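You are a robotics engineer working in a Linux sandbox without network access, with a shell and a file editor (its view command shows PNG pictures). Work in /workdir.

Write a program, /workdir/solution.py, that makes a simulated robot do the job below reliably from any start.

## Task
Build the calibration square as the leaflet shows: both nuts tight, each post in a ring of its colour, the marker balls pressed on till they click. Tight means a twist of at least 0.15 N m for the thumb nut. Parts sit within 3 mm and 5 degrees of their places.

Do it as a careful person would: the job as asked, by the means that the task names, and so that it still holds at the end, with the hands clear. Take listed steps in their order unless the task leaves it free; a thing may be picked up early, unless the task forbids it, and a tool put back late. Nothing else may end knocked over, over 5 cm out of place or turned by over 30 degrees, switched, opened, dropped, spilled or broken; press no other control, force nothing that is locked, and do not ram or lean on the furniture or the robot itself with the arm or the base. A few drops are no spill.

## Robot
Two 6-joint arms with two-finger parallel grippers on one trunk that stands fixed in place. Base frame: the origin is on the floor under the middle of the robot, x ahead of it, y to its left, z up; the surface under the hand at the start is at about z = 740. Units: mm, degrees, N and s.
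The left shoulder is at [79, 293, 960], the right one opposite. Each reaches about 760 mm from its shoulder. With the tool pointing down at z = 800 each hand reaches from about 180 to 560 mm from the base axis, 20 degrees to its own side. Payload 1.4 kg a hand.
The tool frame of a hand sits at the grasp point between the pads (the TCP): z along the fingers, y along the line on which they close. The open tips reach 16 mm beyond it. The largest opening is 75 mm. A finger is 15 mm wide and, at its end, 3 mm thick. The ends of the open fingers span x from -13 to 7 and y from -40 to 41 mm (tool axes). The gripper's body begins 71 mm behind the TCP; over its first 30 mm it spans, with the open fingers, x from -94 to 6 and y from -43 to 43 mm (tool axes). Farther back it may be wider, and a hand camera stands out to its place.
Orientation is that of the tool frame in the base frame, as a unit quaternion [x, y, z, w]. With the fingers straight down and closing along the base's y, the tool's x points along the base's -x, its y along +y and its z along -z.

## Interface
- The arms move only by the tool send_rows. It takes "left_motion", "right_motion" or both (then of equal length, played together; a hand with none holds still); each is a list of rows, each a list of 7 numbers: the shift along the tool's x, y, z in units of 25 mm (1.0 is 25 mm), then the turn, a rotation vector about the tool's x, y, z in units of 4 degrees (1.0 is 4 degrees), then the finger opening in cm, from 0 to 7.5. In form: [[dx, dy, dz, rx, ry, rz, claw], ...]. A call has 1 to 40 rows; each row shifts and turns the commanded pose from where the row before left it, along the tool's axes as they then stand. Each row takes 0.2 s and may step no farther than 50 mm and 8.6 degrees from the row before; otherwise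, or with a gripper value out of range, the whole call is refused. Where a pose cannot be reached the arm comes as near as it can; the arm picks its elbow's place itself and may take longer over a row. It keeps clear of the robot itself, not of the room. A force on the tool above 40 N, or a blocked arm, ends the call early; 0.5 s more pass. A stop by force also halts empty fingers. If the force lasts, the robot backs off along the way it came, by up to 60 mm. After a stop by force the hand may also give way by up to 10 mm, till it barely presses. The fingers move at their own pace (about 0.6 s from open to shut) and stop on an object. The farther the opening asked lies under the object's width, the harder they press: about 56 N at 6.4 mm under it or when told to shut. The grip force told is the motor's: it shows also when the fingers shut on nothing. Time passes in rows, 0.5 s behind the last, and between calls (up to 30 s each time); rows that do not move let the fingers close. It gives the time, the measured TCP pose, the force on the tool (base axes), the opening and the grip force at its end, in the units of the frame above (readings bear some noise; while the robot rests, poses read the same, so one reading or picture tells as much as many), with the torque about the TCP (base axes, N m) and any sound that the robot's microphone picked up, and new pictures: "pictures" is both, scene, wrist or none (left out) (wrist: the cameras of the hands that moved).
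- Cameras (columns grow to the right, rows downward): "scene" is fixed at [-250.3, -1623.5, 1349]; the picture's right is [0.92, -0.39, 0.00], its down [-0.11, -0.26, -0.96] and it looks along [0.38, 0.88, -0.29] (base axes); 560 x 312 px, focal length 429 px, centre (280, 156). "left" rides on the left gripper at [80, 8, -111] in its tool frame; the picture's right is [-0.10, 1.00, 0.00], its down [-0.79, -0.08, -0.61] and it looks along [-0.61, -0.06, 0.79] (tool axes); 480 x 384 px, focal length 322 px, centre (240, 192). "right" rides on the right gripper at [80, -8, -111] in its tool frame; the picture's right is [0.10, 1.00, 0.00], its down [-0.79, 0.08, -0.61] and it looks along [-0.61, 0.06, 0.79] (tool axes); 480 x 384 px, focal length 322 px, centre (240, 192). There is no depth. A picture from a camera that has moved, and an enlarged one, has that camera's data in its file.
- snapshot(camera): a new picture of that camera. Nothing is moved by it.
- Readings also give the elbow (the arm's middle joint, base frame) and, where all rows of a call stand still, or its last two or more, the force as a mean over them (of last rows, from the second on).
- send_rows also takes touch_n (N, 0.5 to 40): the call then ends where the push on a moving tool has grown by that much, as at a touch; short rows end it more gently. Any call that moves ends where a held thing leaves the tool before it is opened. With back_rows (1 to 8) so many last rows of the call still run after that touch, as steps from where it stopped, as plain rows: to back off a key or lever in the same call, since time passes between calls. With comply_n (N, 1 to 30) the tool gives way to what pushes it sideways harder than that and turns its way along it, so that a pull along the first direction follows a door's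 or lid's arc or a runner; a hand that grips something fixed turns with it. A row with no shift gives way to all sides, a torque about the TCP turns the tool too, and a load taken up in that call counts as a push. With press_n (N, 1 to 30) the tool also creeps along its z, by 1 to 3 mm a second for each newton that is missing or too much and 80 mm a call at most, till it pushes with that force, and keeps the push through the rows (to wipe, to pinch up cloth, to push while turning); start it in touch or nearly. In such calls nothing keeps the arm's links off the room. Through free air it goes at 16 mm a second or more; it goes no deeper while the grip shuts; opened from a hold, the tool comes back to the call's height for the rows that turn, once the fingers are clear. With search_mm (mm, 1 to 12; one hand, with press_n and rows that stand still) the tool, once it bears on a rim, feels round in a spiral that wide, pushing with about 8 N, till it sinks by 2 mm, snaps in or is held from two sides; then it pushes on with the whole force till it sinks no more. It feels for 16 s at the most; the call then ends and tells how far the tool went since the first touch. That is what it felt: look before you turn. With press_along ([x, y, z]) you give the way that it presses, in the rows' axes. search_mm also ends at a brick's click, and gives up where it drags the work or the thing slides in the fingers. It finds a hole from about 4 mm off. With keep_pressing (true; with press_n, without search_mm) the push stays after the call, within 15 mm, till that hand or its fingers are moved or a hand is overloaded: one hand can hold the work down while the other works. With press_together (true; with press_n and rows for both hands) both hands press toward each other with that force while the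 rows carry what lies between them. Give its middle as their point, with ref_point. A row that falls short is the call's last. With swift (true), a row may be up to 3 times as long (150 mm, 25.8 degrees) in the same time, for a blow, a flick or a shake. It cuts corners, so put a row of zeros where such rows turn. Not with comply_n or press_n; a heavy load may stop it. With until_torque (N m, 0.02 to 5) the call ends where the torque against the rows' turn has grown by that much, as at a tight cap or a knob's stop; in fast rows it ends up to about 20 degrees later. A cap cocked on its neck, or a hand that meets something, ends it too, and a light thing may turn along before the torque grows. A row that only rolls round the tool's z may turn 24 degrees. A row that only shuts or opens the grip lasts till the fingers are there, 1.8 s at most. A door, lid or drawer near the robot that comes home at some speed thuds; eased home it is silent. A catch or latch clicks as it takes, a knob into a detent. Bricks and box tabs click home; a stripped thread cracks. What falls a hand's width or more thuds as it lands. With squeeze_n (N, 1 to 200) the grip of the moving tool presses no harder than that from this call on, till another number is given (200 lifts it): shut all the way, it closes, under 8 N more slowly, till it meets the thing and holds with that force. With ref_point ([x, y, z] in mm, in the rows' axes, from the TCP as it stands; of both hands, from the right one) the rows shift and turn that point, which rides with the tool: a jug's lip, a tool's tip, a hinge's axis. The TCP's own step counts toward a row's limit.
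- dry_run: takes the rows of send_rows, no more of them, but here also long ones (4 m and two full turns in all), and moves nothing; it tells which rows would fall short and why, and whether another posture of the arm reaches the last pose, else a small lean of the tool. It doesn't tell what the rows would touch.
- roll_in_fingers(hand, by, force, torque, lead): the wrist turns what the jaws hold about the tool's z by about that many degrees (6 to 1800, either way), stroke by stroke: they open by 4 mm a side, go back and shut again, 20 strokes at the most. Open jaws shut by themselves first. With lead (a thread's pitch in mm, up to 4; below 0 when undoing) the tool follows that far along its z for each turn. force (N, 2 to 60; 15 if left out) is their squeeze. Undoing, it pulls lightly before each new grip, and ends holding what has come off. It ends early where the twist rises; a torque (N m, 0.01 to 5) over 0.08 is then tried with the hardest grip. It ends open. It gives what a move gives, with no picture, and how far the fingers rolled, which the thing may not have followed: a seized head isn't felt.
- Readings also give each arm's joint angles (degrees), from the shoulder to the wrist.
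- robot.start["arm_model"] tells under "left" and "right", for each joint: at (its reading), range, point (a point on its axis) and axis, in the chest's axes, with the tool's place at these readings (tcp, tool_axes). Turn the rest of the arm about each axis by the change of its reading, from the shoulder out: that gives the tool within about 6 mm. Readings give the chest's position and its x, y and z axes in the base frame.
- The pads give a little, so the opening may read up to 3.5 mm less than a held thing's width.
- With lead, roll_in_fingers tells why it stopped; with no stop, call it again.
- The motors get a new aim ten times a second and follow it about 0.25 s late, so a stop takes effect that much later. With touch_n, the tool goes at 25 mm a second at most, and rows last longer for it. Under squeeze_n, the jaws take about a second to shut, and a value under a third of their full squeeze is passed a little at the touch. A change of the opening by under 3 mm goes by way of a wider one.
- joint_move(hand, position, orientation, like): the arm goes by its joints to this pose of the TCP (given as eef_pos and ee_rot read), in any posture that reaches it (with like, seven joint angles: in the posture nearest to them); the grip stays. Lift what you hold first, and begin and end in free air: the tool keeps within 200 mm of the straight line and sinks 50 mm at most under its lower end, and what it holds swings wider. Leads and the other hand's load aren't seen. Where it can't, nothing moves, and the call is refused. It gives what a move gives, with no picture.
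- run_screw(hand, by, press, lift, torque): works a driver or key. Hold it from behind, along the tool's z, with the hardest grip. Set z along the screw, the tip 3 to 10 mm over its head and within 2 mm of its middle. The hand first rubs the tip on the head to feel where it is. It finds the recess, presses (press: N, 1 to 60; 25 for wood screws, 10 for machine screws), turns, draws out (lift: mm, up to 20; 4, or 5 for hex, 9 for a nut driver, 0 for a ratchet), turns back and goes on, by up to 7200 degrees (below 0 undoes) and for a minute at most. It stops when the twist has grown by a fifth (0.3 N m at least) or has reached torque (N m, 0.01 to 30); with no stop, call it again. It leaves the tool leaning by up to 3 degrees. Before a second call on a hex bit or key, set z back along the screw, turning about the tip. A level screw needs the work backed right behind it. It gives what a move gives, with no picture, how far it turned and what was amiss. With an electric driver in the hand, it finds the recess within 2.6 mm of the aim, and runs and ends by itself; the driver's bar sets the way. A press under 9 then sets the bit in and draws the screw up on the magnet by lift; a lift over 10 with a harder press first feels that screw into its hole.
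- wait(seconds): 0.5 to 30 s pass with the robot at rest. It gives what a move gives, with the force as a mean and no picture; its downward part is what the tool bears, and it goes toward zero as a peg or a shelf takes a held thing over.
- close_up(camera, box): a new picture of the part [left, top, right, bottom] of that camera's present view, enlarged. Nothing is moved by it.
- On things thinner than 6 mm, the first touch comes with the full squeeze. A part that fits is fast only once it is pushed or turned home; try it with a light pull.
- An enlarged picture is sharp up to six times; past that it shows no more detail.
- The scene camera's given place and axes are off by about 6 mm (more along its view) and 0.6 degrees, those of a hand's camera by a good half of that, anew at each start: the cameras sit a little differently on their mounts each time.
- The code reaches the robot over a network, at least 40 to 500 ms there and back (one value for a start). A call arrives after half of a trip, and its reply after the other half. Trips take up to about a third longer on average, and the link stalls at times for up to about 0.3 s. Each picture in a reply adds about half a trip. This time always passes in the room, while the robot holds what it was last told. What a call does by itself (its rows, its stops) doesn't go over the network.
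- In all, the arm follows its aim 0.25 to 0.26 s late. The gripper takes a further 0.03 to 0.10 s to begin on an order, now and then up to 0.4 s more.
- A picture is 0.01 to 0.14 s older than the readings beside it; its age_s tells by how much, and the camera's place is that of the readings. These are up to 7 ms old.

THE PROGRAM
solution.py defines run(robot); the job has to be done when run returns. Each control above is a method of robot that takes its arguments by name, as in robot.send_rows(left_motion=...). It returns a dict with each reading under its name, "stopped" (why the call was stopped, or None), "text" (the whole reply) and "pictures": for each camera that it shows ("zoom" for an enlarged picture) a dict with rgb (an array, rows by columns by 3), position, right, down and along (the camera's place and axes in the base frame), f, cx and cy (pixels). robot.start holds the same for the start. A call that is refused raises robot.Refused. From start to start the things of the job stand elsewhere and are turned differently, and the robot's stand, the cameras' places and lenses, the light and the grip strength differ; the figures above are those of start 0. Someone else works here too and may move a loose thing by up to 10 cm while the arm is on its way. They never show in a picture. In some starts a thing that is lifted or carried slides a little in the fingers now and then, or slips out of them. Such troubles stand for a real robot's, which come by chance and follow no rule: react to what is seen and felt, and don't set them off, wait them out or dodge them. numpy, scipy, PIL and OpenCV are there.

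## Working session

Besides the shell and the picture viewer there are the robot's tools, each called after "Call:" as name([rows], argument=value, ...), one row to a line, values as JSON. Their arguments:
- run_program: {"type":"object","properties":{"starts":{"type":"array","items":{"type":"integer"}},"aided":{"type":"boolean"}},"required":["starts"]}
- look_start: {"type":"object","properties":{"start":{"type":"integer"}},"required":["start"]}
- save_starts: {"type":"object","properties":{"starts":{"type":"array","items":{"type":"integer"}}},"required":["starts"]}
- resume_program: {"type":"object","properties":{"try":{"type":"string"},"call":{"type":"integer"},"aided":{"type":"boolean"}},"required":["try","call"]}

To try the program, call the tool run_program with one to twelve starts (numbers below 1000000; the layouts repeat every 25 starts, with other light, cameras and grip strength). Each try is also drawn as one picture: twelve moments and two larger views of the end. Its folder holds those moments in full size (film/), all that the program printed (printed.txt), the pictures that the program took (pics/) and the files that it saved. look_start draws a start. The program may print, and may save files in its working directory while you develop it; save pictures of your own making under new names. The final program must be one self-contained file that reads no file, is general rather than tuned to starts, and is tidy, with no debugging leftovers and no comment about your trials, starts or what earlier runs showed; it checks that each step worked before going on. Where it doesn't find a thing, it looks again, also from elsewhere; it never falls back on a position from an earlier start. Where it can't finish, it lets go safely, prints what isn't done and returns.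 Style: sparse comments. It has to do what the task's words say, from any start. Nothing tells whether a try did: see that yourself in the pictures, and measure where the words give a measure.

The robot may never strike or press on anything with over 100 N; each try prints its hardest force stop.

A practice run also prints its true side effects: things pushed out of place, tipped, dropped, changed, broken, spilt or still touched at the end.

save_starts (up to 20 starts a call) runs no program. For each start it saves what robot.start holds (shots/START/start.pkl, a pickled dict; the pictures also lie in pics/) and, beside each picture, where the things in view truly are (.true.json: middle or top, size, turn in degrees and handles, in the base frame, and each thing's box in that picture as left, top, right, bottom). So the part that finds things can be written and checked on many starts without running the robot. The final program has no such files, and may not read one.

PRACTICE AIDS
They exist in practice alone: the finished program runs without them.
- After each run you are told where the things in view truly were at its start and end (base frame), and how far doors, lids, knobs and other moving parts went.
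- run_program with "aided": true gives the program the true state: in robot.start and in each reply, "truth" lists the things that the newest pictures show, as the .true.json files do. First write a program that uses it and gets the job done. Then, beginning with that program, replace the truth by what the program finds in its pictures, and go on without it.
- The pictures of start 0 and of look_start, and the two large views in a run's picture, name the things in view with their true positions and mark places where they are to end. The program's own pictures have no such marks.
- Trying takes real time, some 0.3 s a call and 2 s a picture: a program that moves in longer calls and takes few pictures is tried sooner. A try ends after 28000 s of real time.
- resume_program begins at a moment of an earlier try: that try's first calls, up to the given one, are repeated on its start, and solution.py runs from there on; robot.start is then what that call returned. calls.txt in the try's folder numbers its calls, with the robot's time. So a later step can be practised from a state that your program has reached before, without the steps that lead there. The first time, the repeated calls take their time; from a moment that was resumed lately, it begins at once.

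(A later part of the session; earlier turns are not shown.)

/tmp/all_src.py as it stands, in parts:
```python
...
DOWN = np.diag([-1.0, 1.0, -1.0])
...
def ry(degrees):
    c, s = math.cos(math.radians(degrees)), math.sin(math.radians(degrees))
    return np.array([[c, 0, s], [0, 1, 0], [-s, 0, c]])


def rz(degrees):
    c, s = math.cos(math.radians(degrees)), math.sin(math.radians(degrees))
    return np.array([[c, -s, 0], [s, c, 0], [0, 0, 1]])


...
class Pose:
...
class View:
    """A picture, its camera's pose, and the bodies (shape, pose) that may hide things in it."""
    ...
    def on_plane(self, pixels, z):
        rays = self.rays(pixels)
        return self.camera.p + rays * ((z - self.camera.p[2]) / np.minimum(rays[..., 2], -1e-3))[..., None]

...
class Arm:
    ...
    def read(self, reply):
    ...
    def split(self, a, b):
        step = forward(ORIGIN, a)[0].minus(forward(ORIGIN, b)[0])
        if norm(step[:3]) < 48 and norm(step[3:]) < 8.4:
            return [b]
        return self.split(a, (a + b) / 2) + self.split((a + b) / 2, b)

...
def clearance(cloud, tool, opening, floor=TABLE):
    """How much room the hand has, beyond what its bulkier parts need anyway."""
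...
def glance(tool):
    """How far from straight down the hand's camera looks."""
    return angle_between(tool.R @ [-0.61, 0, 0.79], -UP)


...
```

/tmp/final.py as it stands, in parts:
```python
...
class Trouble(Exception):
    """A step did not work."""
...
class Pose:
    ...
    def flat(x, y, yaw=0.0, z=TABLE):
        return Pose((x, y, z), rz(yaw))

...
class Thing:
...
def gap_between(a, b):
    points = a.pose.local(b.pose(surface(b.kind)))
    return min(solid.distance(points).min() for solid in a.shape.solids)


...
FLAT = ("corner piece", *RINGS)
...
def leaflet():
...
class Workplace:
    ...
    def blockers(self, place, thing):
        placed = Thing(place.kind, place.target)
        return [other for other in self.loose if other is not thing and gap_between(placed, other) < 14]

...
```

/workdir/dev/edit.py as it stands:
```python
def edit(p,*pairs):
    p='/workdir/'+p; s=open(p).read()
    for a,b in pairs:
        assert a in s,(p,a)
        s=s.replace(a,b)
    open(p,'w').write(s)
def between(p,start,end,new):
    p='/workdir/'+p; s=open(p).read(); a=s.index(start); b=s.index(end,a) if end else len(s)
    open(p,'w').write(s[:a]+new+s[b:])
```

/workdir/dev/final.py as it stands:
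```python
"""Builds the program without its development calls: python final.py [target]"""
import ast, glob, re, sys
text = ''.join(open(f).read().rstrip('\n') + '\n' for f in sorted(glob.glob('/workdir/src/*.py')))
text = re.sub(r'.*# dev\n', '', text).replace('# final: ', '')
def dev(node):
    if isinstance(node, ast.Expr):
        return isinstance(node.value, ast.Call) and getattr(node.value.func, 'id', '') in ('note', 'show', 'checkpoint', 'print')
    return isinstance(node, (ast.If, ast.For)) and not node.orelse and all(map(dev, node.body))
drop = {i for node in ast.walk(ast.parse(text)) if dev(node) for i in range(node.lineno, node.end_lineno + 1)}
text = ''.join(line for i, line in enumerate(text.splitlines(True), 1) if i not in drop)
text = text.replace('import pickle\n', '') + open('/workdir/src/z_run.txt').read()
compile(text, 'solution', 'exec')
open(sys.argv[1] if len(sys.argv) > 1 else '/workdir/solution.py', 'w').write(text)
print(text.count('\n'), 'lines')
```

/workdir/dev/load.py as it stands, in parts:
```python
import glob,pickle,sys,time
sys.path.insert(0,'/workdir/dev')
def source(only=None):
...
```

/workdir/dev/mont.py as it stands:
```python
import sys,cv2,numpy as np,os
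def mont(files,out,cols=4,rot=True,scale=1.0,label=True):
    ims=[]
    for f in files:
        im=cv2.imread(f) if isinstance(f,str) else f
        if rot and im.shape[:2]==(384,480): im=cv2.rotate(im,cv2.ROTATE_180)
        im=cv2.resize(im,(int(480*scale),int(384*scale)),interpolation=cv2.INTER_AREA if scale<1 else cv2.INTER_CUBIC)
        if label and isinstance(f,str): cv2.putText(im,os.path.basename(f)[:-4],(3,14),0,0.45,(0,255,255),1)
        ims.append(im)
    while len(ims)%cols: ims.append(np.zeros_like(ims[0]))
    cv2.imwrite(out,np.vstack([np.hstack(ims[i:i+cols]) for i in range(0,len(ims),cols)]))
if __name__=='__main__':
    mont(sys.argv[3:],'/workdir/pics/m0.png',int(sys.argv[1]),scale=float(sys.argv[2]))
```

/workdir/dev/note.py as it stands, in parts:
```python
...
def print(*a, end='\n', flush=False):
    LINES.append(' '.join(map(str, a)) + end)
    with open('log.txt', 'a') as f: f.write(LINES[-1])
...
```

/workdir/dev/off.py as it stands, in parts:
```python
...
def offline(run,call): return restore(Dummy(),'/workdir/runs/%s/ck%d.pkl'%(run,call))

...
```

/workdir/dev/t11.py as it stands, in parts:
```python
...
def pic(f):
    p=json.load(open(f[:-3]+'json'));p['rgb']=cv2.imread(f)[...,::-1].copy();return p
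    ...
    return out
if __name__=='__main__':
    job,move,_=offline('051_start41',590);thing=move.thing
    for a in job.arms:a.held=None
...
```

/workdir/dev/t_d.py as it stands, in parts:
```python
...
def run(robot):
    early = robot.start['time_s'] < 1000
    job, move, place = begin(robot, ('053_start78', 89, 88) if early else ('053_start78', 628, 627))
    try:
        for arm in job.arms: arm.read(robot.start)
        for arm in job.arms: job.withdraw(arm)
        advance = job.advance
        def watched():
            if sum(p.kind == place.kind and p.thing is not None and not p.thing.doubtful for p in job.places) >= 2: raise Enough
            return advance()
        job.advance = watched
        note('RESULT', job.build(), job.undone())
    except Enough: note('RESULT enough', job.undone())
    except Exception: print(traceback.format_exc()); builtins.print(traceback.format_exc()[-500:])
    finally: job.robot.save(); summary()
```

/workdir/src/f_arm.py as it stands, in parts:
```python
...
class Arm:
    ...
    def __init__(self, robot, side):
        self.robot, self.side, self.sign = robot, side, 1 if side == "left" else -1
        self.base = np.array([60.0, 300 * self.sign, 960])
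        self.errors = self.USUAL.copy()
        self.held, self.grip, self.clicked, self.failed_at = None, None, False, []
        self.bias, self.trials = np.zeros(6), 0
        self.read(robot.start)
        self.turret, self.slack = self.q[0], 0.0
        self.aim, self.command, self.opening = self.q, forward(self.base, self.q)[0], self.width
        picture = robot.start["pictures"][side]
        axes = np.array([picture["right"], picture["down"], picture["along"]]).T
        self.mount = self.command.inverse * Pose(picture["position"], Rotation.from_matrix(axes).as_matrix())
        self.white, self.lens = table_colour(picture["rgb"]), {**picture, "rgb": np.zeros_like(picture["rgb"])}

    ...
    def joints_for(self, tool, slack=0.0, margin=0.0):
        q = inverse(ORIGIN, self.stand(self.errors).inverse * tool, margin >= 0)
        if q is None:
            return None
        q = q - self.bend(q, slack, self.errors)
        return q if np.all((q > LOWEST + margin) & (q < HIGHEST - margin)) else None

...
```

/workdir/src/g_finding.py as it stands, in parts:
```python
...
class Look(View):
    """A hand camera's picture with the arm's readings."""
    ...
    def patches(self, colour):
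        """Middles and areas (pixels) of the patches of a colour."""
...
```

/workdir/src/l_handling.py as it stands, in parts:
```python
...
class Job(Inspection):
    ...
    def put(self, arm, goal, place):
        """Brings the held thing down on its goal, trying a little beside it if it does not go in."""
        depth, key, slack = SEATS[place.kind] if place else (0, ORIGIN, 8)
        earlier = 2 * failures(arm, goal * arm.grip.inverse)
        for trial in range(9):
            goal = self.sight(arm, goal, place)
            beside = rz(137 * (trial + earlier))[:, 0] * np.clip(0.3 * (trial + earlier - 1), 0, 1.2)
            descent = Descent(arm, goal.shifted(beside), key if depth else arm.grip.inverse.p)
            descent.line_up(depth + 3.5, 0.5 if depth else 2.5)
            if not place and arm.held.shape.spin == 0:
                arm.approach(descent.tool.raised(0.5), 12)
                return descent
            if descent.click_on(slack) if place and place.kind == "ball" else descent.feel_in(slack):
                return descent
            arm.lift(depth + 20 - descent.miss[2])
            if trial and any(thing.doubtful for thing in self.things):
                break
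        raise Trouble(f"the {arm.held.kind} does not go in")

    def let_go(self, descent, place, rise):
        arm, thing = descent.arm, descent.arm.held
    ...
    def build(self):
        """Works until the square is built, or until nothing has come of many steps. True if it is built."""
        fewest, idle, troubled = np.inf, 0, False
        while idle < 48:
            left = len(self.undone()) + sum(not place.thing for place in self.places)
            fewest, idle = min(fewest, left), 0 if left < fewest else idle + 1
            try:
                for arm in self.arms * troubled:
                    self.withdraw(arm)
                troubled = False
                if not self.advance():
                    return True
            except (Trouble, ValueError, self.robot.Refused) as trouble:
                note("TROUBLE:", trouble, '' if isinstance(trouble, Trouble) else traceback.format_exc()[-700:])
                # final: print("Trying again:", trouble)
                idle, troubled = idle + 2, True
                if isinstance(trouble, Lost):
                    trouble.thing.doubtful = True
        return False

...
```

```bash
cd /workdir; python - <<'E'
import json,glob
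for s in (148,149):
    seen=set()
    for f in glob.glob('shots/%d/pics/*.true.json'%s):
        d=json.load(open(f))
        for t in (d if isinstance(d,list) else d.get('things',d)):
            if 'ball' in t['name']: seen.add(tuple(t.get('middle',[])))
    print(s,sorted(seen))
E
cat src/h_bench.py | head -60; cat > /tmp/o7.py <<'E'
import os; os.chdir('/workdir/dev')
exec(open('t11.py').read().split("if __name__=='__main__':\n    job,move")[0])
job,_,_=offline('053_start78',28)
arm=job.arms[1]
for n in (679,680,688,689):
    p=pic('/workdir/runs/058_start148/pics/%d_right.png'%n)
    cam=Pose(p['position'],np.array([p['right'],p['down'],p['along']]).T)
    v=View(p,cam,arm.white)
    print(n,[(v.on_plane(px,757.5).round(),int(a)) for px,a in Look.patches(v,'pale')])
print(arm.base)
E
python /tmp/o7.py
```

```text
148 [()]
149 [()]


# ---------------------------------------------------------------- the bench

CELL = 5.0
GROUND = np.array([[(x, y, TABLE) for y in np.arange(-780, 640, CELL)] for x in np.arange(140, 900, CELL)])
ROBOT_BODY = np.array([(155, y, z) for y in range(-420, 421, 12) for z in range(755, 876, 20)] + [
    (60 + 60 * x, y0 + 60 * y, z) for x, y, _ in ring_points(24) for y0 in (-300, 300) for z in range(880, 1021, 20)])


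@functools.lru_cache(maxsize=None)
def surface(kind):
    points = []
    for solid in SHAPES[kind].solids:
        low, high = solid.corners.min(0), solid.corners.max(0)
        grid = np.array(list(itertools.product(*[np.linspace(a, b, int((b - a) / 7) + 2) for a, b in zip(low, high)])))
        points += [solid.corners, grid[np.abs(solid.distance(grid) + 1.5) < 1.6]]
    return np.vstack(points)


def disc(radius):
    return cv2.getStructuringElement(cv2.MORPH_ELLIPSE, (2 * round(radius / CELL) + 1,) * 2).astype(bool)


def hull_of_largest(mask):
    labels, count = ndimage.label(mask)
    if not count:
        return mask
    cells = np.argwhere(labels == 1 + np.argmax(np.bincount(labels.ravel())[1:]))[:, ::-1].astype(np.int32)
    return cv2.fillConvexPoly(np.zeros(mask.shape, np.uint8), cv2.convexHull(cells), 1) > 0


def ground_picture(looks):
    """The bench from above: the middle colour of all views."""
    layers = []
    for look in looks:
        look.refresh()
        points = GROUND.reshape(-1, 3)
        seen = (unit(look.camera.p - points)[:, 2] > 0.42) & look.inside(look.project(points))
        seen[seen] = look.sees(points[seen], grow=4)
        rgb = cv2.blur(look.sample(look.project(GROUND)), (2, 2))
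        layers.append(np.where(seen.reshape(GROUND.shape[:2])[..., None], np.dstack([tint(rgb), rgb[..., 1]]), np.inf))
    layers = np.sort(layers, 0)
    count = np.isfinite(layers).sum(0, keepdims=True)
    return np.take_along_axis(layers, np.maximum(count - 1, 0) // 2, 0)[0].transpose(2, 0, 1)


def board_points(blob):
    """A wedge-shaped sign that leans back from the blob's near edge."""
    columns = np.flatnonzero(blob.any(0))
    x, y = GROUND[blob.argmax(0)[columns], columns, :2].T
    half = len(y) // 2
    slope = np.clip(np.median((x[-half:] - x[:half]) / (y[-half:] - y[:half])), -0.5, 0.5)
    start = np.median(x - slope * y)
    foot = y[np.abs(x - start - slope * y) < 20]
    lean = rz(-np.degrees(np.arctan(slope))) @ ry(29) @ UP
    feet = [np.array([start + slope * y - 4, y, TABLE]) for y in np.arange(foot.min() - 10, foot.max() + 16, 10)]
    sides = [p + t * lean - drop * UP for p in (feet[1], feet[-2]) for t in range(0, 400, 20)
             for drop in range(10, int(0.87 * t), 10)]
    return [p + t * lean for p in feet for t in range(0, 400, 10)] + sides
679 [(array([ 740., -287.,  758.]), 352), (array([784., -68., 758.]), 128), (array([802., -55., 758.]), 113), (array([805., -53., 758.]), 113), (array([807., -51., 758.]), 113), (array([810., -49., 758.]), 113), (array([812., -48., 758.]), 113), (array([815., -46., 758.]), 113), (array([817., -44., 758.]), 113), (array([820., -42., 758.]), 113), (array([822., -40., 758.]), 113), (array([825., -39., 758.]), 113), (array([ 938., -623.,  758.]), 84), (array([864., -10., 758.]), 91), (array([908.,  21., 758.]), 84), (array([911.,  24., 758.]), 84), (array([959.,  58., 758.]), 113), (array([963.,  61., 758.]), 113), (array([968.,  64., 758.]), 113), (array([972.,  67., 758.]), 113), (array([977.,  70.,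 758.]), 113), (array([981.,  74., 758.]), 113), (array([1026.,  106.,  758.]), 113), (array([1061., -101.,  758.]), 211), (array([1031.,  110.,  758.]), 113), (array([1070., -122.,  758.]), 201), (array([1070., -120.,  758.]), 201), (array([1070., -118.,  758.]), 201), (array([1069., -117.,  758.]), 201), (array([1069., -115.,  758.]), 201), (array([1069., -113.,  758.]), 201), (array([1069., -111.,  758.]), 201), (array([1065.,  -84.,  758.]), 231), (array([1037.,  113.,  758.]), 113), (array([1175., -620.,  758.]), 2603), (array([1175., -618.,  758.]), 2603), (array([1178., -588.,  758.]), 2532), (array([1177., -586.,  758.]), 2532), (array([1175., -569.,  758.]), 2463), (array([1175., -567.,  758.]), 2463), (array([1174., -564.,  758.]), 2463), (array([1174., -562.,  758.]), 2463), (array([1182., -571.,  758.]), 2463), (array([1182., -568.,  758.]), 2463), (array([1182., -566.,  758.]), 2463), (array([1182., -564.,  758.]), 2463), (array([1178., -540.,  758.]), 2639), (array([1137.,  185.,  758.]), 105), (array([1144.,  191.,  758.]), 105), (array([1225.,  249.,  758.]), 113), (array([ 1816., -1150.,   758.]), 18145), (array([ 5494., -3086.,   758.]), 18116), (array([3277., 1493.,  758.]), 8935), (array([3195., 1662.,  758.]), 7911)]
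680 [(array([ 742., -289.,  758.]), 379), (array([ 846., -302.,  758.]), 231), (array([ 789., -633.,  758.]), 254), (array([ 789., -631.,  758.]), 254), (array([ 792., -633.,  758.]), 254), (array([ 781., -722.,  758.]), 352), (array([ 795., -676.,  758.]), 60), (array([ 820., -657.,  758.]), 201), (array([ 823., -659.,  758.]), 201), (array([ 817., -703.,  758.]), 78), (array([ 818., -702.,  758.]), 78), (array([ 818., -701.,  758.]), 78), (array([ 934., -620.,  758.]), 40), (array([ 938., -621.,  758.]), 40), (array([ 943., -622.,  758.]), 40), (array([ 902., -846.,  758.]), 1306), (array([ 902., -845.,  758.]), 1306), (array([ 944., -800.,  758.]), 2463), (array([1110., -246.,  758.]), 1017), (array([1110., -245.,  758.]), 1017), (array([1111., -243.,  758.]), 1017), (array([ 948., -805.,  758.]), 2463), (array([1134., -712.,  758.]), 1279), (array([1134., -710.,  758.]), 1279), (array([1129., -816.,  758.]), 763), (array([ 1073., -1028.,   758.]), 78), (array([1267., -978.,  758.]), 105), (array([ 1221., -1169.,   758.]), 78), (array([ 1234., -1127.,   758.]), 55), (array([1277., -987.,  758.]), 105), (array([ 1224., -1203.,   758.]), 105), (array([ 1231., -1180.,   758.]), 78), (array([ 1393., -1285.,   758.]), 78), (array([ 1410., -1233.,   758.]), 84), (array([ 1408., -1300.,   758.]), 78), (array([ 1423., -1315.,   758.]), 78), (array([ 1461., -1195.,   758.]), 466), (array([ 1495., -1220.,   758.]), 466), (array([ 1497., -1500.,   758.]), 451), (array([2244.,  276.,  758.]), 22134), (array([ 1915., -1956.,   758.]), 314), (array([ 1950., -1993.,   758.]), 314), (array([ 1986., -2033.,   758.]), 314), (array([ 2024., -2074.,   758.]), 314), (array([ 2063., -2117.,   758.]), 314), (array([ 2105., -2162.,   758.]), 314), (array([ 2148., -2209.,   758.]), 314), (array([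 2194., -2259.,   758.]), 314), (array([ 2242., -2312.,   758.]), 314), (array([ 2293., -2367.,   758.]), 314), (array([ 2346., -2425.,   758.]), 314), (array([ 2403., -2487.,   758.]), 314), (array([ 2463., -2552.,   758.]), 314), (array([ 2527., -2621.,   758.]), 314), (array([ 2594., -2695.,   758.]), 314), (array([ 2666., -2773.,   758.]), 314), (array([ 2839., -2315.,   758.]), 242), (array([ 2743., -2857.,   758.]), 314), (array([ 2825., -2946.,   758.]), 314), (array([ 2913., -3042.,   758.]), 314), (array([ 3008., -3145.,   758.]), 314), (array([ 3109., -3255.,   758.]), 314), (array([ 3219., -3375.,   758.]), 314), (array([ 3338., -3505.,   758.]), 314), (array([5239., 1141.,  758.]), 20905)]
688 [(array([ 735., -283.,  758.]), 313), (array([693., -70., 758.]), 242), (array([695., -69., 758.]), 242), (array([ 835., -296.,  758.]), 221), (array([794., -26., 758.]), 365), (array([797.,  10., 758.]), 326), (array([804.,  52., 758.]), 365), (array([806.,  56., 758.]), 365), (array([822., 154., 758.]), 529), (array([873.,  65., 758.]), 200), (array([811., 202., 758.]), 153), (array([810., 203., 758.]), 153), (array([809., 204., 758.]), 153), (array([821., 266., 758.]), 242), (array([821., 317., 758.]), 153), (array([834., 392., 758.]), 254), (array([833., 394., 758.]), 254), (array([962., 205., 758.]), 1279), (array([961., 207., 758.]), 1279), (array([1003.,  371.,  758.]), 1304), (array([1583., -535.,  758.]), 23603), (array([1025.,  539.,  758.]), 1133), (array([1087.,  753.,  758.]), 529), (array([1223.,  635.,  758.]), 948), (array([1271.,  915.,  758.]), 365), (array([1249.,  981.,  758.]), 313), (array([1414.,  881.,  758.]), 452), (array([1513., 1209.,  758.]), 824), (array([1601., 1244.,  758.]), 972), (array([1594., 1470.,  758.]), 1131), (array([2007., 1439.,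  758.]), 221), (array([ 7874., -1480.,   758.]), 18145), (array([2899., 2353.,  758.]), 300), (array([2702., 2505.,  758.]), 1180), (array([2459., 2693.,  758.]), 842)]
689 [(array([697., -73., 758.]), 300), (array([697., -71., 758.]), 300), (array([ 737., -285.,  758.]), 254), (array([796., -55., 758.]), 452), (array([796., -53., 758.]), 452), (array([796., -52., 758.]), 452), (array([796., -51., 758.]), 452), (array([796., -49., 758.]), 452), (array([796., -48., 758.]), 452), (array([798., -43., 758.]), 452), (array([798., -42., 758.]), 452), (array([798., -41., 758.]), 452), (array([798., -39., 758.]), 452), (array([798., -38., 758.]), 452), (array([797., -36., 758.]), 452), (array([797., -35., 758.]), 452), (array([798., -13., 758.]), 380), (array([798., -11., 758.]), 380), (array([798., -10., 758.]), 380), (array([802.,   8., 758.]), 451), (array([816., -71., 758.]), 40), (array([816., -70., 758.]), 40), (array([819., -72., 758.]), 40), (array([819., -71., 758.]), 40), (array([810.,  50., 758.]), 529), (array([ 838., -302.,  758.]), 190), (array([807., 165., 758.]), 120), (array([826., 139., 758.]), 724), (array([828., 146., 758.]), 724), (array([856., -65., 758.]), 78), (array([859., -65., 758.]), 78), (array([841., 189., 758.]), 91), (array([844., 191., 758.]), 91), (array([904., 234., 758.]), 314), (array([908., 237., 758.]), 314), (array([912., 240., 758.]), 314), (array([915., 242., 758.]), 314), (array([919., 245., 758.]), 314), (array([923., 248., 758.]), 314), (array([959.,  52., 758.]), 2672), (array([966., 278., 758.]), 365), (array([1011.,  199.,  758.]), 2495), (array([1171., -474.,  758.]), 3019), (array([1171., -472.,  758.]), 3019), (array([1171., -470.,  758.]), 3019), (array([1171., -467.,  758.]), 3019), (array([1170., -465.,  758.]), 3019), (array([1170.,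 -463.,  758.]), 3019), (array([1178., -476.,  758.]), 3019), (array([1178., -474.,  758.]), 3019), (array([1178., -472.,  758.]), 3019), (array([1178., -469.,  758.]), 3019), (array([1178., -467.,  758.]), 3019), (array([1177., -465.,  758.]), 3019), (array([1177., -463.,  758.]), 3019), (array([1177., -460.,  758.]), 3019), (array([1177., -458.,  758.]), 3019), (array([1177., -456.,  758.]), 3019), (array([1177., -454.,  758.]), 3019), (array([1176., -452.,  758.]), 3019), (array([1176., -449.,  758.]), 3019), (array([1176., -447.,  758.]), 3019), (array([1176., -445.,  758.]), 3019), (array([1176., -443.,  758.]), 3019), (array([1176., -440.,  758.]), 3019), (array([1175., -438.,  758.]), 3019), (array([1175., -436.,  758.]), 3019), (array([1175., -434.,  758.]), 3019), (array([1175., -431.,  758.]), 3019), (array([1175., -429.,  758.]), 3019), (array([1175., -427.,  758.]), 3019), (array([1174., -425.,  758.]), 3019), (array([1182., -431.,  758.]), 3019), (array([1182., -429.,  758.]), 3019), (array([1182., -427.,  758.]), 3019), (array([1181., -424.,  758.]), 3019), (array([1181., -422.,  758.]), 3019), (array([1181., -420.,  758.]), 3019), (array([1181., -418.,  758.]), 3019), (array([1181., -415.,  758.]), 3019), (array([1181., -413.,  758.]), 3019), (array([1180., -411.,  758.]), 3019), (array([1180., -409.,  758.]), 3019), (array([1180., -406.,  758.]), 3019), (array([1180., -404.,  758.]), 3019), (array([1180., -402.,  758.]), 3019), (array([1180., -400.,  758.]), 3019), (array([1179., -397.,  758.]), 3019), (array([1129.,  263.,  758.]), 2821), (array([1156.,  202.,  758.]), 482), (array([1165.,  285.,  758.]), 2821), (array([1300.,  516.,  758.]), 2980), (array([1641., -912.,  758.]), 18779), (array([1877.,  615.,  758.]), 614), (array([1966.,  832.,  758.]),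 301), (array([1993.,  853.,  758.]), 301), (array([2394., 1296.,  758.]), 2357), (array([ 3763., -2005.,   758.]), 18145), (array([3453., 1490.,  758.]), 1016)]
[  60. -300.  960.]
```

```bash
cd /workdir; sed -n 60,106p src/h_bench.py; grep -n "def joints_for" -A22 src/f_arm.py; grep -n "def approach" -A18 src/f_arm.py; grep -n "def lift" -A10 src/f_arm.py; grep -n "LOWEST" src/e_kinematics.py | head -3; cat > /tmp/o8.py <<'E'
import os; os.chdir('/workdir/dev')
exec(open('t11.py').read().split("if __name__=='__main__':\n    job,move")[0])
job,_,_=offline('053_start78',28)
arm=job.arms[1]
cloud=job.bench.cloud([])
c=cloud[(np.abs(cloud[:,1]+300)<60)&(cloud[:,0]>640)];print(len(c),c.min(0),c.max(0))
for lean in (45,50,55,60,65,70,75,80,85):
  for flip in (0,180):
    for bite in (9,14):
        best=None
        for x in range(700,860,3):
            tool=Pose((x,-300,757.5),ry(-lean)@DOWN@rz(flip))*Pose((-0.75,0,-bite))
            q=arm.joints_for(tool,margin=3)
            if q is not None: best=(x,q.round(),round(clearance(np.zeros((0,3)),tool,34),1),round(glance(tool)))
        print(lean,flip,bite,best)
E
python /tmp/o8.py
```

```text
    return [p + t * lean for p in feet for t in range(0, 400, 10)] + sides


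class Bench:
    """Where the bench is bare, and what stands on it besides the parts."""

    def __init__(self, looks, things):
        shade, light = ground_picture(looks)
        bare = (np.abs(shade) < 0.06) & (light > 0.5)
        self.top = hull_of_largest(ndimage.binary_opening(bare, disc(10)))
        parts = self.covered(things, 22)
        wood = hull_of_largest(ndimage.binary_opening(self.top & (shade < WOOD), disc(15)))
        other = self.top & ~bare & ~parts & ~wood & np.isfinite(shade)
        pale = other & (shade > 0.06) & (shade < 0.25) & (light > 0.8)
        pale = ndimage.binary_opening(ndimage.binary_closing(pale, disc(10)), disc(10))
        bulky = ndimage.binary_opening(other & (light < 0.65) & ~ndimage.binary_dilation(pale, disc(15)), disc(20))
        points = [ROBOT_BODY, GROUND[wood] + 18 * UP] + [GROUND[bulky][::3] + z * UP for z in (25, 50, 75)]
        labels, count = ndimage.label(pale)
        points += [board_points(labels == i) for i in range(1, count + 1)
                   if (labels == i).any(0).sum() * CELL > 60 and (labels == i).sum() > 100]
        self.points = np.vstack(points)
        free = self.top & np.isfinite(shade) & ~wood & ~bulky & ~ndimage.binary_opening(other, np.ones((2, 2)))
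        self.room = ndimage.distance_transform_edt(np.pad(free, 1))[1:-1, 1:-1] * CELL

    @staticmethod
    def cells(points):
        index = np.round((np.asarray(points)[..., :2] - GROUND[0, 0, :2]) / CELL).astype(int)
        return tuple(np.moveaxis(np.clip(index, 0, np.array(GROUND.shape[:2]) - 1), -1, 0))

    def covered(self, things, margin):
        mask = np.zeros(GROUND.shape[:2], bool)
        for thing in things:
            mask[self.cells(thing.pose(surface(thing.kind)))] = True
        return ndimage.binary_dilation(mask, disc(margin))

    def room_among(self, things):
        """For each cell, how far the nearest thing or edge is."""
        return np.minimum(self.room, ndimage.distance_transform_edt(~self.covered(things, 5)) * CELL + 2)

    def hides(self, point, eye):
        """Whether something on the bench is in the line of sight."""
        near, way = self.points[self.points[:, 2] > TABLE + 20] - point, unit(eye - point)
        along = near @ way
        return np.any((along > 20) & (along < norm(eye - point)) & (norm(cross(near, way)) < 12))

    def cloud(self, things):
        return np.vstack([self.points] + [thing.pose(surface(thing.kind)) for thing in things])
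89:    def joints_for(self, tool, slack=0.0, margin=0.0):
90-        q = inverse(ORIGIN, self.stand(self.errors).inverse * tool, margin >= 0)
91-        if q is None:
92-            return None
93-        q = q - self.bend(q, slack, self.errors)
94-        return q if np.all((q > LOWEST + margin) & (q < HIGHEST - margin)) else None
95-
96-    def must_reach(self, tool, slack=0.0):
97-        q = self.joints_for(tool, slack, -2)
98-        if q is None:
99-            raise Trouble("out of reach")
100-        return q
101-
102-    def split(self, a, b):
103-        step = forward(ORIGIN, a)[0].minus(forward(ORIGIN, b)[0])
104-        if norm(step[:3]) < 48 and norm(step[3:]) < 8.4:
105-            return [b]
106-        return self.split(a, (a + b) / 2) + self.split((a + b) / 2, b)
107-
108-    def follow(self, path, opening=None, picture=False, **options):
109-        """Sends the joints' aims, one row each."""
110-        self.opening = self.opening if opening is None else opening
111-        path = [q for a, b in zip([self.aim, *path], path) for q in self.split(a, b)]
169:    def approach(self, tool, rise, opening=None, picture=False):
170-        """Comes down on a pose with each joint moving one known way, and learns from what is left over."""
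171-        line = self.line(tool.raised(rise), -rise * UP)
172-        travel = line[-1] - line[0]
173-        way = np.where(np.abs(travel) > 0.3, np.sign(travel), 1)
174-        aims = line + way * self.FRICTION + self.bias - self.sag(line[-1])
175-        start = aims[0] - way * (2 * self.FRICTION + np.maximum(0.8 - np.abs(travel), 0))
176-        reply = self.follow(self.through([start]) + [start, aims[0], *aims, aims[-1]], opening, picture)
177-        self.trials += 1
178-        self.bias = self.bias + np.clip(line[-1] - self.q, -2, 2) / min(self.trials, 2.5)
179-        return reply
180-
181-    def relax(self):
182-        return self.follow(self.through([self.q]) + [self.q])
183-
184-    def lift(self, height, picture=False):
185-        line = self.line(self.tool, height * UP, 10.0)
186-        travel = line[-1] - line[0]
187-        aims = line + np.sign(travel) * (np.abs(travel) > 0.3) * self.FRICTION - self.sag(line[-1])
184:    def lift(self, height, picture=False):
185-        line = self.line(self.tool, height * UP, 10.0)
186-        travel = line[-1] - line[0]
187-        aims = line + np.sign(travel) * (np.abs(travel) > 0.3) * self.FRICTION - self.sag(line[-1])
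188-        return self.follow(self.through([aims[0]]) + [*aims[1:], aims[-1]], picture=picture)
189-
190-    def track(self, line, downward=0.0, creep=0.05):
191-        """Aims for a curved path, each joint's led by its friction."""
192-        line = np.array(line)
193-        way = np.clip(np.gradient(line, axis=0) / creep, -1, 1)
194-        return list(line + way * self.FRICTION + [self.yielding(q, downward) for q in line])
6:LOWEST = np.array([-140.0, -85, 5, -85, -85, -115])Traceback (most recent call last):
  File "/tmp/o8.py", line 6, in <module>
    c=cloud[(np.abs(cloud[:,1]+300)<60)&(cloud[:,0]>640)];print(len(c),c.min(0),c.max(0))
                                                                       ~~~~~^^^
    return umr_minimum(a, axis, None, out, keepdims, initial, where)
ValueError: zero-size array to reduction operation minimum which has no identity
```

```bash
cd /workdir; sed -i 's/;print(len(c),c.min(0),c.max(0))//' /tmp/o8.py; sed -i 's/range(700,860,3)/range(700,860,2)/' /tmp/o8.py; python /tmp/o8.py; grep -n "def hand_shape" -A16 src/*.py | cut -c1-170; grep -n "WRIST_SHAPE =" -A2 src/*.py
```

```text
45 0 9 (728, array([-0., 84., 25., 27., -2.,  0.]), np.float64(14.8), 83)
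45 0 14 (730, array([-0., 82., 28., 26., -2.,  0.]), np.float64(18.4), 83)
45 180 9 None
45 180 14 None
50 0 9 (744, array([-0., 84., 28., 19., -2.,  0.]), np.float64(6.8), 88)
50 0 14 (748, array([-0., 83., 28., 19., -2.,  0.]), np.float64(10.0), 88)
50 180 9 None
50 180 14 None
55 0 9 (760, array([-0., 85., 28., 12., -2.,  0.]), np.float64(-6.4), 93)
55 0 14 (764, array([-0., 85., 29., 12., -2.,  0.]), np.float64(-3.5), 93)
55 180 9 None
55 180 14 None
60 0 9 (774, array([-0., 87., 28.,  5., -2.,  0.]), np.float64(-19.4), 98)
60 0 14 (780, array([-0., 88., 25.,  7., -2.,  0.]), np.float64(-16.9), 98)
60 180 9 None
60 180 14 None
65 0 9 (786, array([-0., 89., 28., -2., -2.,  0.]), np.float64(-32.2), 103)
65 0 14 (792, array([-0., 90., 26., -0., -2.,  0.]), np.float64(-30.1), 103)
65 180 9 None
65 180 14 None
70 0 9 (796, array([-0., 92., 27., -9., -2.,  0.]), np.float64(-44.6), 108)
70 0 14 (802, array([-0., 92., 25., -7., -2.,  0.]), np.float64(-42.8), 108)
70 180 9 None
70 180 14 None
75 0 9 (804, array([ -0.,  95.,  25., -15.,  -2.,   0.]), np.float64(-56.5), 113)
75 0 14 (808, array([ -0.,  94.,  27., -16.,  -2.,   0.]), np.float64(-55.2), 113)
75 180 9 None
75 180 14 None
80 0 9 (808, array([ -0.,  97.,  26., -23.,  -2.,   0.]), np.float64(-67.9), 118)
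80 0 14 (812, array([ -0.,  96.,  28., -24.,  -2.,   0.]), np.float64(-67.0), 118)
80 180 9 None
80 180 14 None
85 0 9 (808, array([ -0.,  98.,  28., -31.,  -2.,   0.]), np.float64(-78.7), 123)
85 0 14 (814, array([ -0.,  99.,  27., -30.,  -2.,   0.]), np.float64(-78.2), 123)
85 180 9 None
85 180 14 None
src/f_arm.py:14:def hand_shape(width):
src/f_arm.py-15-    return Shape(finger_solids(1, width) + finger_solids(-1, width) + [box(-94, 7, 50, -98, -65, None)])
src/f_arm.py-16-
src/f_arm.py-17-
src/f_arm.py-18-WRIST_SHAPE = Shape([Cylinder(34, -250, -95, None, (-44, 0)), box(-20, 104, 22, -138, -102, None)])
src/f_arm.py-19-
src/f_arm.py-20-
src/f_arm.py-21-def eased(a, b, count):
src/f_arm.py-22-    t = np.arange(1, count + 1) / count
src/f_arm.py-23-    return list(a + (b - a) * (0.4 * t + 0.6 * t * t * (3 - 2 * t))[:, None])
src/f_arm.py-24-
src/f_arm.py-25-
src/f_arm.py-26-class Arm:
src/f_arm.py-27-    """Moves in the joints' readings; errors tell how the true arm differs from them."""
src/f_arm.py-28-
src/f_arm.py-29-    # joint offsets, sag, shift and tilt of the base, shift and turn of the camera, play of the turret
src/f_arm.py-30-    USUAL = np.r_[0, 0.3, 0.4, 0, 0, 0, 0, 0.5, 0, 1.15, 0.85, -0.1, 0, 0, 0, 0, -0.9, 0, np.zeros(6), -0.11]
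src/f_arm.py:18:WRIST_SHAPE = Shape([Cylinder(34, -250, -95, None, (-44, 0)), box(-20, 104, 22, -138, -102, None)])
src/f_arm.py-19-
src/f_arm.py-20-
```

```bash
cd /workdir; head -c 500 shots/148/pics/000_scene.true.json; python - <<'E'
import json,glob
for s in (148,149):
    seen=set()
    for f in glob.glob('shots/%d/pics/*.true.json'%s):
        d=json.load(open(f))
        for t in (d if isinstance(d,list) else d.get('things',d)):
            if 'ball' in t['name']: seen.add(str([v for k,v in t.items() if 'mid' in k or 'top' in k]))
    print(s,sorted(seen))
E
cat > /tmp/o9.py <<'E'
import os; os.chdir('/workdir/dev')
exec(open('t11.py').read().split("if __name__=='__main__':\n    job,move")[0])
job,_,_=offline('053_start78',28)
arm=job.arms[1]
for lean in (50,56,62,68,74,80):
  out=[]
  for roll in (30,60,90,110):
   for side in (0,):
    best=None
    for x in range(860,700,-2):
        tool=Pose((x,-300,757.5),ry(-lean)@DOWN@rz(roll))*Pose((0,0,-16))
        q=arm.joints_for(tool,margin=1)
        if q is not None: best=(x,q.round()[1:].tolist(),round(clearance(np.zeros((0,3)),tool,0)),round(clearance(np.zeros((0,3)),tool,34)));break
    print(lean,roll,best)
E
python /tmp/o9.py; sed -n 20,54p src/e_kinematics.py
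```

```text
{"time_s": 0.0, "things": [{"name": "corner piece", "centre": [512.0, -85.0, 756.0], "size": [88.0, 88.0, 32.0], "yaw": 3.0, "tilt": 0, "foot_top_z": [740.0, 772.0], "box": [287, 146, 323, 177]}, {"name": "long arm", "centre": [591.0, -32.0, 750.0], "size": [253.0, 32.0, 20.0], "yaw": -90.0, "tilt": 0, "foot_top_z": [740.0, 760.0], "box": [227, 137, 293, 188]}, {"name": "short arm", "centre": [474.0, 291.0, 750.0], "size": [198.0, 32.0, 20.0], "yaw": 3.0, "tilt": 0, "foot_top_z": [740.0, 760.0],148 ['[[740.0, 768.0]]']
149 ['[[740.0, 768.0]]', '[[748.0, 776.0]]']
50 30 (754, [84.0, 27.0, 19.0, -3.0, 29.0], 13, 12)
50 60 (764, [87.0, 25.0, 19.0, -5.0, 58.0], 19, 8)
50 90 (776, [88.0, 27.0, 16.0, -5.0, 87.0], 21, 8)
50 110 (784, [88.0, 28.0, 14.0, -5.0, 107.0], 8, 8)
56 30 (772, [86.0, 28.0, 10.0, -4.0, 29.0], -3, -3)
56 60 (780, [88.0, 27.0, 10.0, -5.0, 58.0], 19, 7)
56 90 (790, [90.0, 27.0, 7.0, -5.0, 88.0], 20, 7)
56 110 (798, [92.0, 25.0, 7.0, -5.0, 108.0], -4, -4)
62 30 (788, [88.0, 28.0, 2.0, -4.0, 29.0], -19, -19)
62 60 (794, [91.0, 26.0, 2.0, -5.0, 58.0], 7, 6)
62 90 (800, [92.0, 28.0, -2.0, -6.0, 88.0], 10, 6)
62 110 (806, [94.0, 26.0, -2.0, -5.0, 108.0], -15, -15)
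68 30 (800, [91.0, 28.0, -7.0, -4.0, 29.0], -35, -35)
68 60 (804, [93.0, 26.0, -7.0, -5.0, 59.0], -7, -7)
68 90 (808, [96.0, 26.0, -9.0, -6.0, 88.0], 0, 0)
68 110 (810, [97.0, 27.0, -12.0, -6.0, 109.0], -27, -27)
74 30 (810, [95.0, 26.0, -14.0, -4.0, 30.0], -50, -50)
74 60 (810, [96.0, 26.0, -16.0, -5.0, 59.0], -21, -21)
74 90 (810, [98.0, 27.0, -19.0, -6.0, 89.0], -9, -9)
74 110 (810, [100.0, 28.0, -21.0, -6.0, 109.0], -37, -37)
80 30 (814, [97.0, 27.0, -23.0, -4.0, 30.0], -65, -65)
80 60 (812, [99.0, 26.0, -25.0, -6.0, 59.0], -35, -35)
80 90 (808, [101.0, 28.0, -29.0, -6.0, 89.0], -19, -19)
80 110 (806, [103.0, 28.0, -30.0, -6.0, 109.0], -47, -47)
    axes = np.array([UP, turret[:, 1], turret[:, 1], turret[:, 1], link[:, 0], R[:, 2]])
    return Pose(wrist + R @ TOOL, R), axes, np.array([base, shoulder, elbow, knuckle, wrist, wrist])


def jacobian(base, q, point=None):
    """Shift of a point that rides with the tool (mm) and turn of the tool, per degree of each joint."""
    tool, axes, origins = forward(base, q)
    return np.vstack([np.radians(cross(axes, (tool.p if point is None else point) - origins)).T, axes.T])


def inverse(base, tool, strict=True):
    wrist = tool.p - tool.R @ TOOL - base
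    yaw = heading(wrist)
    M = rz(-yaw) @ tool.R
    pitch = np.arctan2(M[0, 2], M[2, 2]) % (2 * np.pi)
    x, z = np.hypot(*wrist[:2]) - 20 - WRIST * np.sin(pitch), wrist[2] - WRIST * np.cos(pitch)
    length = np.hypot(FOREARM[0], FOREARM[2])
    cosine = (x * x + z * z - UPPER_ARM ** 2 - length ** 2) / (2 * UPPER_ARM * length)
    if abs(cosine) > (0.98 if strict else 1.1):
        return None
    bend = np.arccos(np.clip(cosine, -0.995, 0.995))
    lift = np.arctan2(x, z) - np.arctan2(length * np.sin(bend), UPPER_ARM + length * np.cos(bend))
    bend += np.arctan2(-FOREARM[0], FOREARM[2])
    return np.r_[yaw, np.degrees([lift, bend, pitch - lift - bend, -np.arcsin(M[1, 2]), np.arctan2(M[1, 0], M[1, 1])])]


def gravity_levers(q):
    """Rough torques of the arm's own weight at its joints, each about 1 at its largest."""
    lift, bend, pitch, lean, roll = np.radians([q[1], q[1] + q[2], q[1] + q[2] + q[3], q[4], q[5]])
    upper, fore = UPPER_ARM * np.sin(lift), FOREARM[0] * np.cos(bend) + FOREARM[2] * np.sin(bend)
    x, y, z = 19 * np.cos(roll), 19 * np.sin(roll), 71.3
    hand = x * np.cos(pitch) + (WRIST + y * np.sin(lean) + z * np.cos(lean)) * np.sin(pitch)
    sideways = (z * np.sin(lean) - y * np.cos(lean)) * np.cos(pitch)
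    spin = -y * np.sin(pitch) - x * np.sin(lean) * np.cos(pitch)
    return np.array([0, (2 * upper + fore + hand) / 700, (fore + hand) / 350, hand / 150, sideways / 75, spin / 20])
```

```bash
cd /workdir; python - <<'E'
import json,glob
for s in (148,149):
    seen=set()
    for f in glob.glob('shots/%d/pics/*.true.json'%s):
        for t in json.load(open(f))['things']:
            if 'ball' in t['name']: seen.add(tuple(t['centre']))
    print(s,sorted(seen))
E
P=runs/058_start148/pics; python dev/mont.py 4 0.75 $(ls $P/*_right.png | awk -F/ '{split($NF,a,"_"); if (a[1]>=14 && a[1]<=28) print}')
```

```text
148 [(392.0, -113.0, 754.0), (673.0, -86.0, 754.0), (719.0, -289.0, 754.0)]
149 [(393.0, -169.0, 754.0), (431.0, -309.0, 762.0), (593.0, 14.0, 754.0), (683.0, -317.0, 754.0)]
```

View /workdir/pics/m0.png

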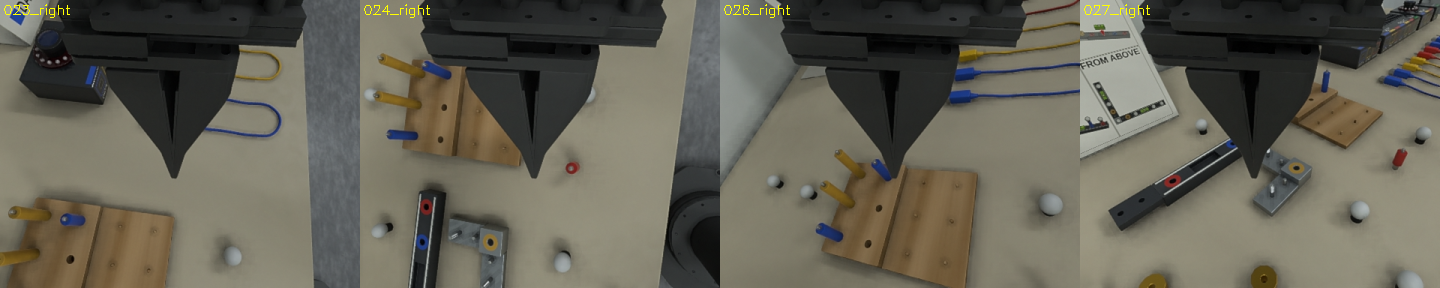

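```bash
cd /workdir/dev; cat > /tmp/e6.py <<'E'
import sys; sys.path.insert(0,'/workdir/dev')
from edit import edit
edit('src/l_handling.py',
('''                break
        raise Trouble(f"the {arm.held.kind} does not go in")
''','''                break
        for other in self.loose:  # something may have been moved into the way
            if (arm.held.kind in FLAT and other is not arm.held
                    and gap_between(Thing(arm.held.kind, goal), other) < 110):
                other.doubtful = True
        raise Trouble(f"the {arm.held.kind} does not go in")
'''),
("while idle < 48:","while idle < 48 and self.vain_searches < 5:"))
edit('dev/final.py',
("        return isinstance(node.value, ast.Call) and","        return 'Trying again' not in ast.dump(node) and isinstance(node.value, ast.Call) and"))
E
python /tmp/e6.py; cd ..; python dev/final.py; diff solution.py bak/solution_0550.py; awk 'length>120' solution.py; for d in runs/05[378]_*; do echo $d $(stat -c %y $d/pics/000_left.png $d/calls.txt $d/film.png | cut -c12-19) $(stat -c %w $d | cut -c12-19); done
cat > /tmp/o10.py <<'E'
import sys,importlib.util,types,numpy as np
s=importlib.util.spec_from_file_location('s','/workdir/solution.py');m=importlib.util.module_from_spec(s);s.loader.exec_module(m)
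job=m.Job.__new__(m.Job);job.steps=m.leaflet();job.places=[p for s in job.steps for p in s];job.places[0].offset=m.Pose.flat(374,139,-90)
held=m.Thing('short arm',m.Pose.flat(600,0,0));job.things=[held,m.Thing('nut',m.Pose.flat(531,53,0)),m.Thing('ball',m.Pose.flat(683,-317,0))]
arm=types.SimpleNamespace(held=held,grip=m.Pose(),failed_at=[],lift=lambda h:None)
job.sight=lambda a,g,p:g
class D:
    def __init__(s,*a): s.miss=np.zeros(3)
    def line_up(s,*a):pass
    def feel_in(s,k):return False
m.Descent=D
try: job.put(arm,job.places[2].target,job.places[2])
except m.Trouble as e: print(e,[t.doubtful for t in job.things])
job.things[1].pose=m.Pose.flat(571,135,0);print([t.kind for t in job.blockers(job.places[2],held)])
E
python /tmp/o10.py
```

```text
2494 lines
2309,2312d2308
<         for other in self.loose:  # something may have been moved into the way
<             if (arm.held.kind in FLAT and other is not arm.held
<                     and gap_between(Thing(arm.held.kind, goal), other) < 110):
<                 other.doubtful = True
2463c2459
<         while idle < 48 and self.vain_searches < 5:
---
>         while idle < 48:
2473d2468
<                 print("Trying again:", trouble)
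runs/053_start59 00:00:00 00:00:00 00:00:00 03:40:14
runs/053_start75 00:00:00 00:00:00 00:00:00 03:40:16
runs/053_start78 00:00:00 00:00:00 00:00:00 03:40:36
runs/053_start87 00:00:00 00:00:00 00:00:00 03:40:16
runs/053_start91 00:00:00 00:00:00 00:00:00 03:40:16
runs/053_start93 00:00:00 00:00:00 00:00:00 03:40:40
runs/057_start120 00:00:00 00:00:00 00:00:00 05:00:26
runs/057_start121 00:00:00 00:00:00 00:00:00 05:01:00
runs/057_start122 00:00:00 00:00:00 00:00:00 05:01:01
runs/057_start123 00:00:00 00:00:00 00:00:00 04:59:48
runs/057_start124 00:00:00 00:00:00 00:00:00 05:00:24
runs/057_start125 00:00:00 00:00:00 00:00:00 05:00:21
runs/057_start126 00:00:00 00:00:00 00:00:00 04:59:44
runs/057_start127 00:00:00 00:00:00 00:00:00 05:00:24
runs/057_start128 00:00:00 00:00:00 00:00:00 04:59:43
runs/057_start129 00:00:00 00:00:00 00:00:00 04:59:46
runs/058_start145 00:00:00 00:00:00 00:00:00 05:45:51
runs/058_start146 00:00:00 00:00:00 00:00:00 05:45:53
runs/058_start148 00:00:00 00:00:00 00:00:00 05:45:52
runs/058_start149 00:00:00 00:00:00 00:00:00 05:45:51
the short arm does not go in [False, True, False]
['nut']
```

```bash
cd /workdir; cp solution.py bak/solution_0720.py; cp -r src bak/src_0720; python -m py_compile solution.py && echo ok
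```

```text
ok
```

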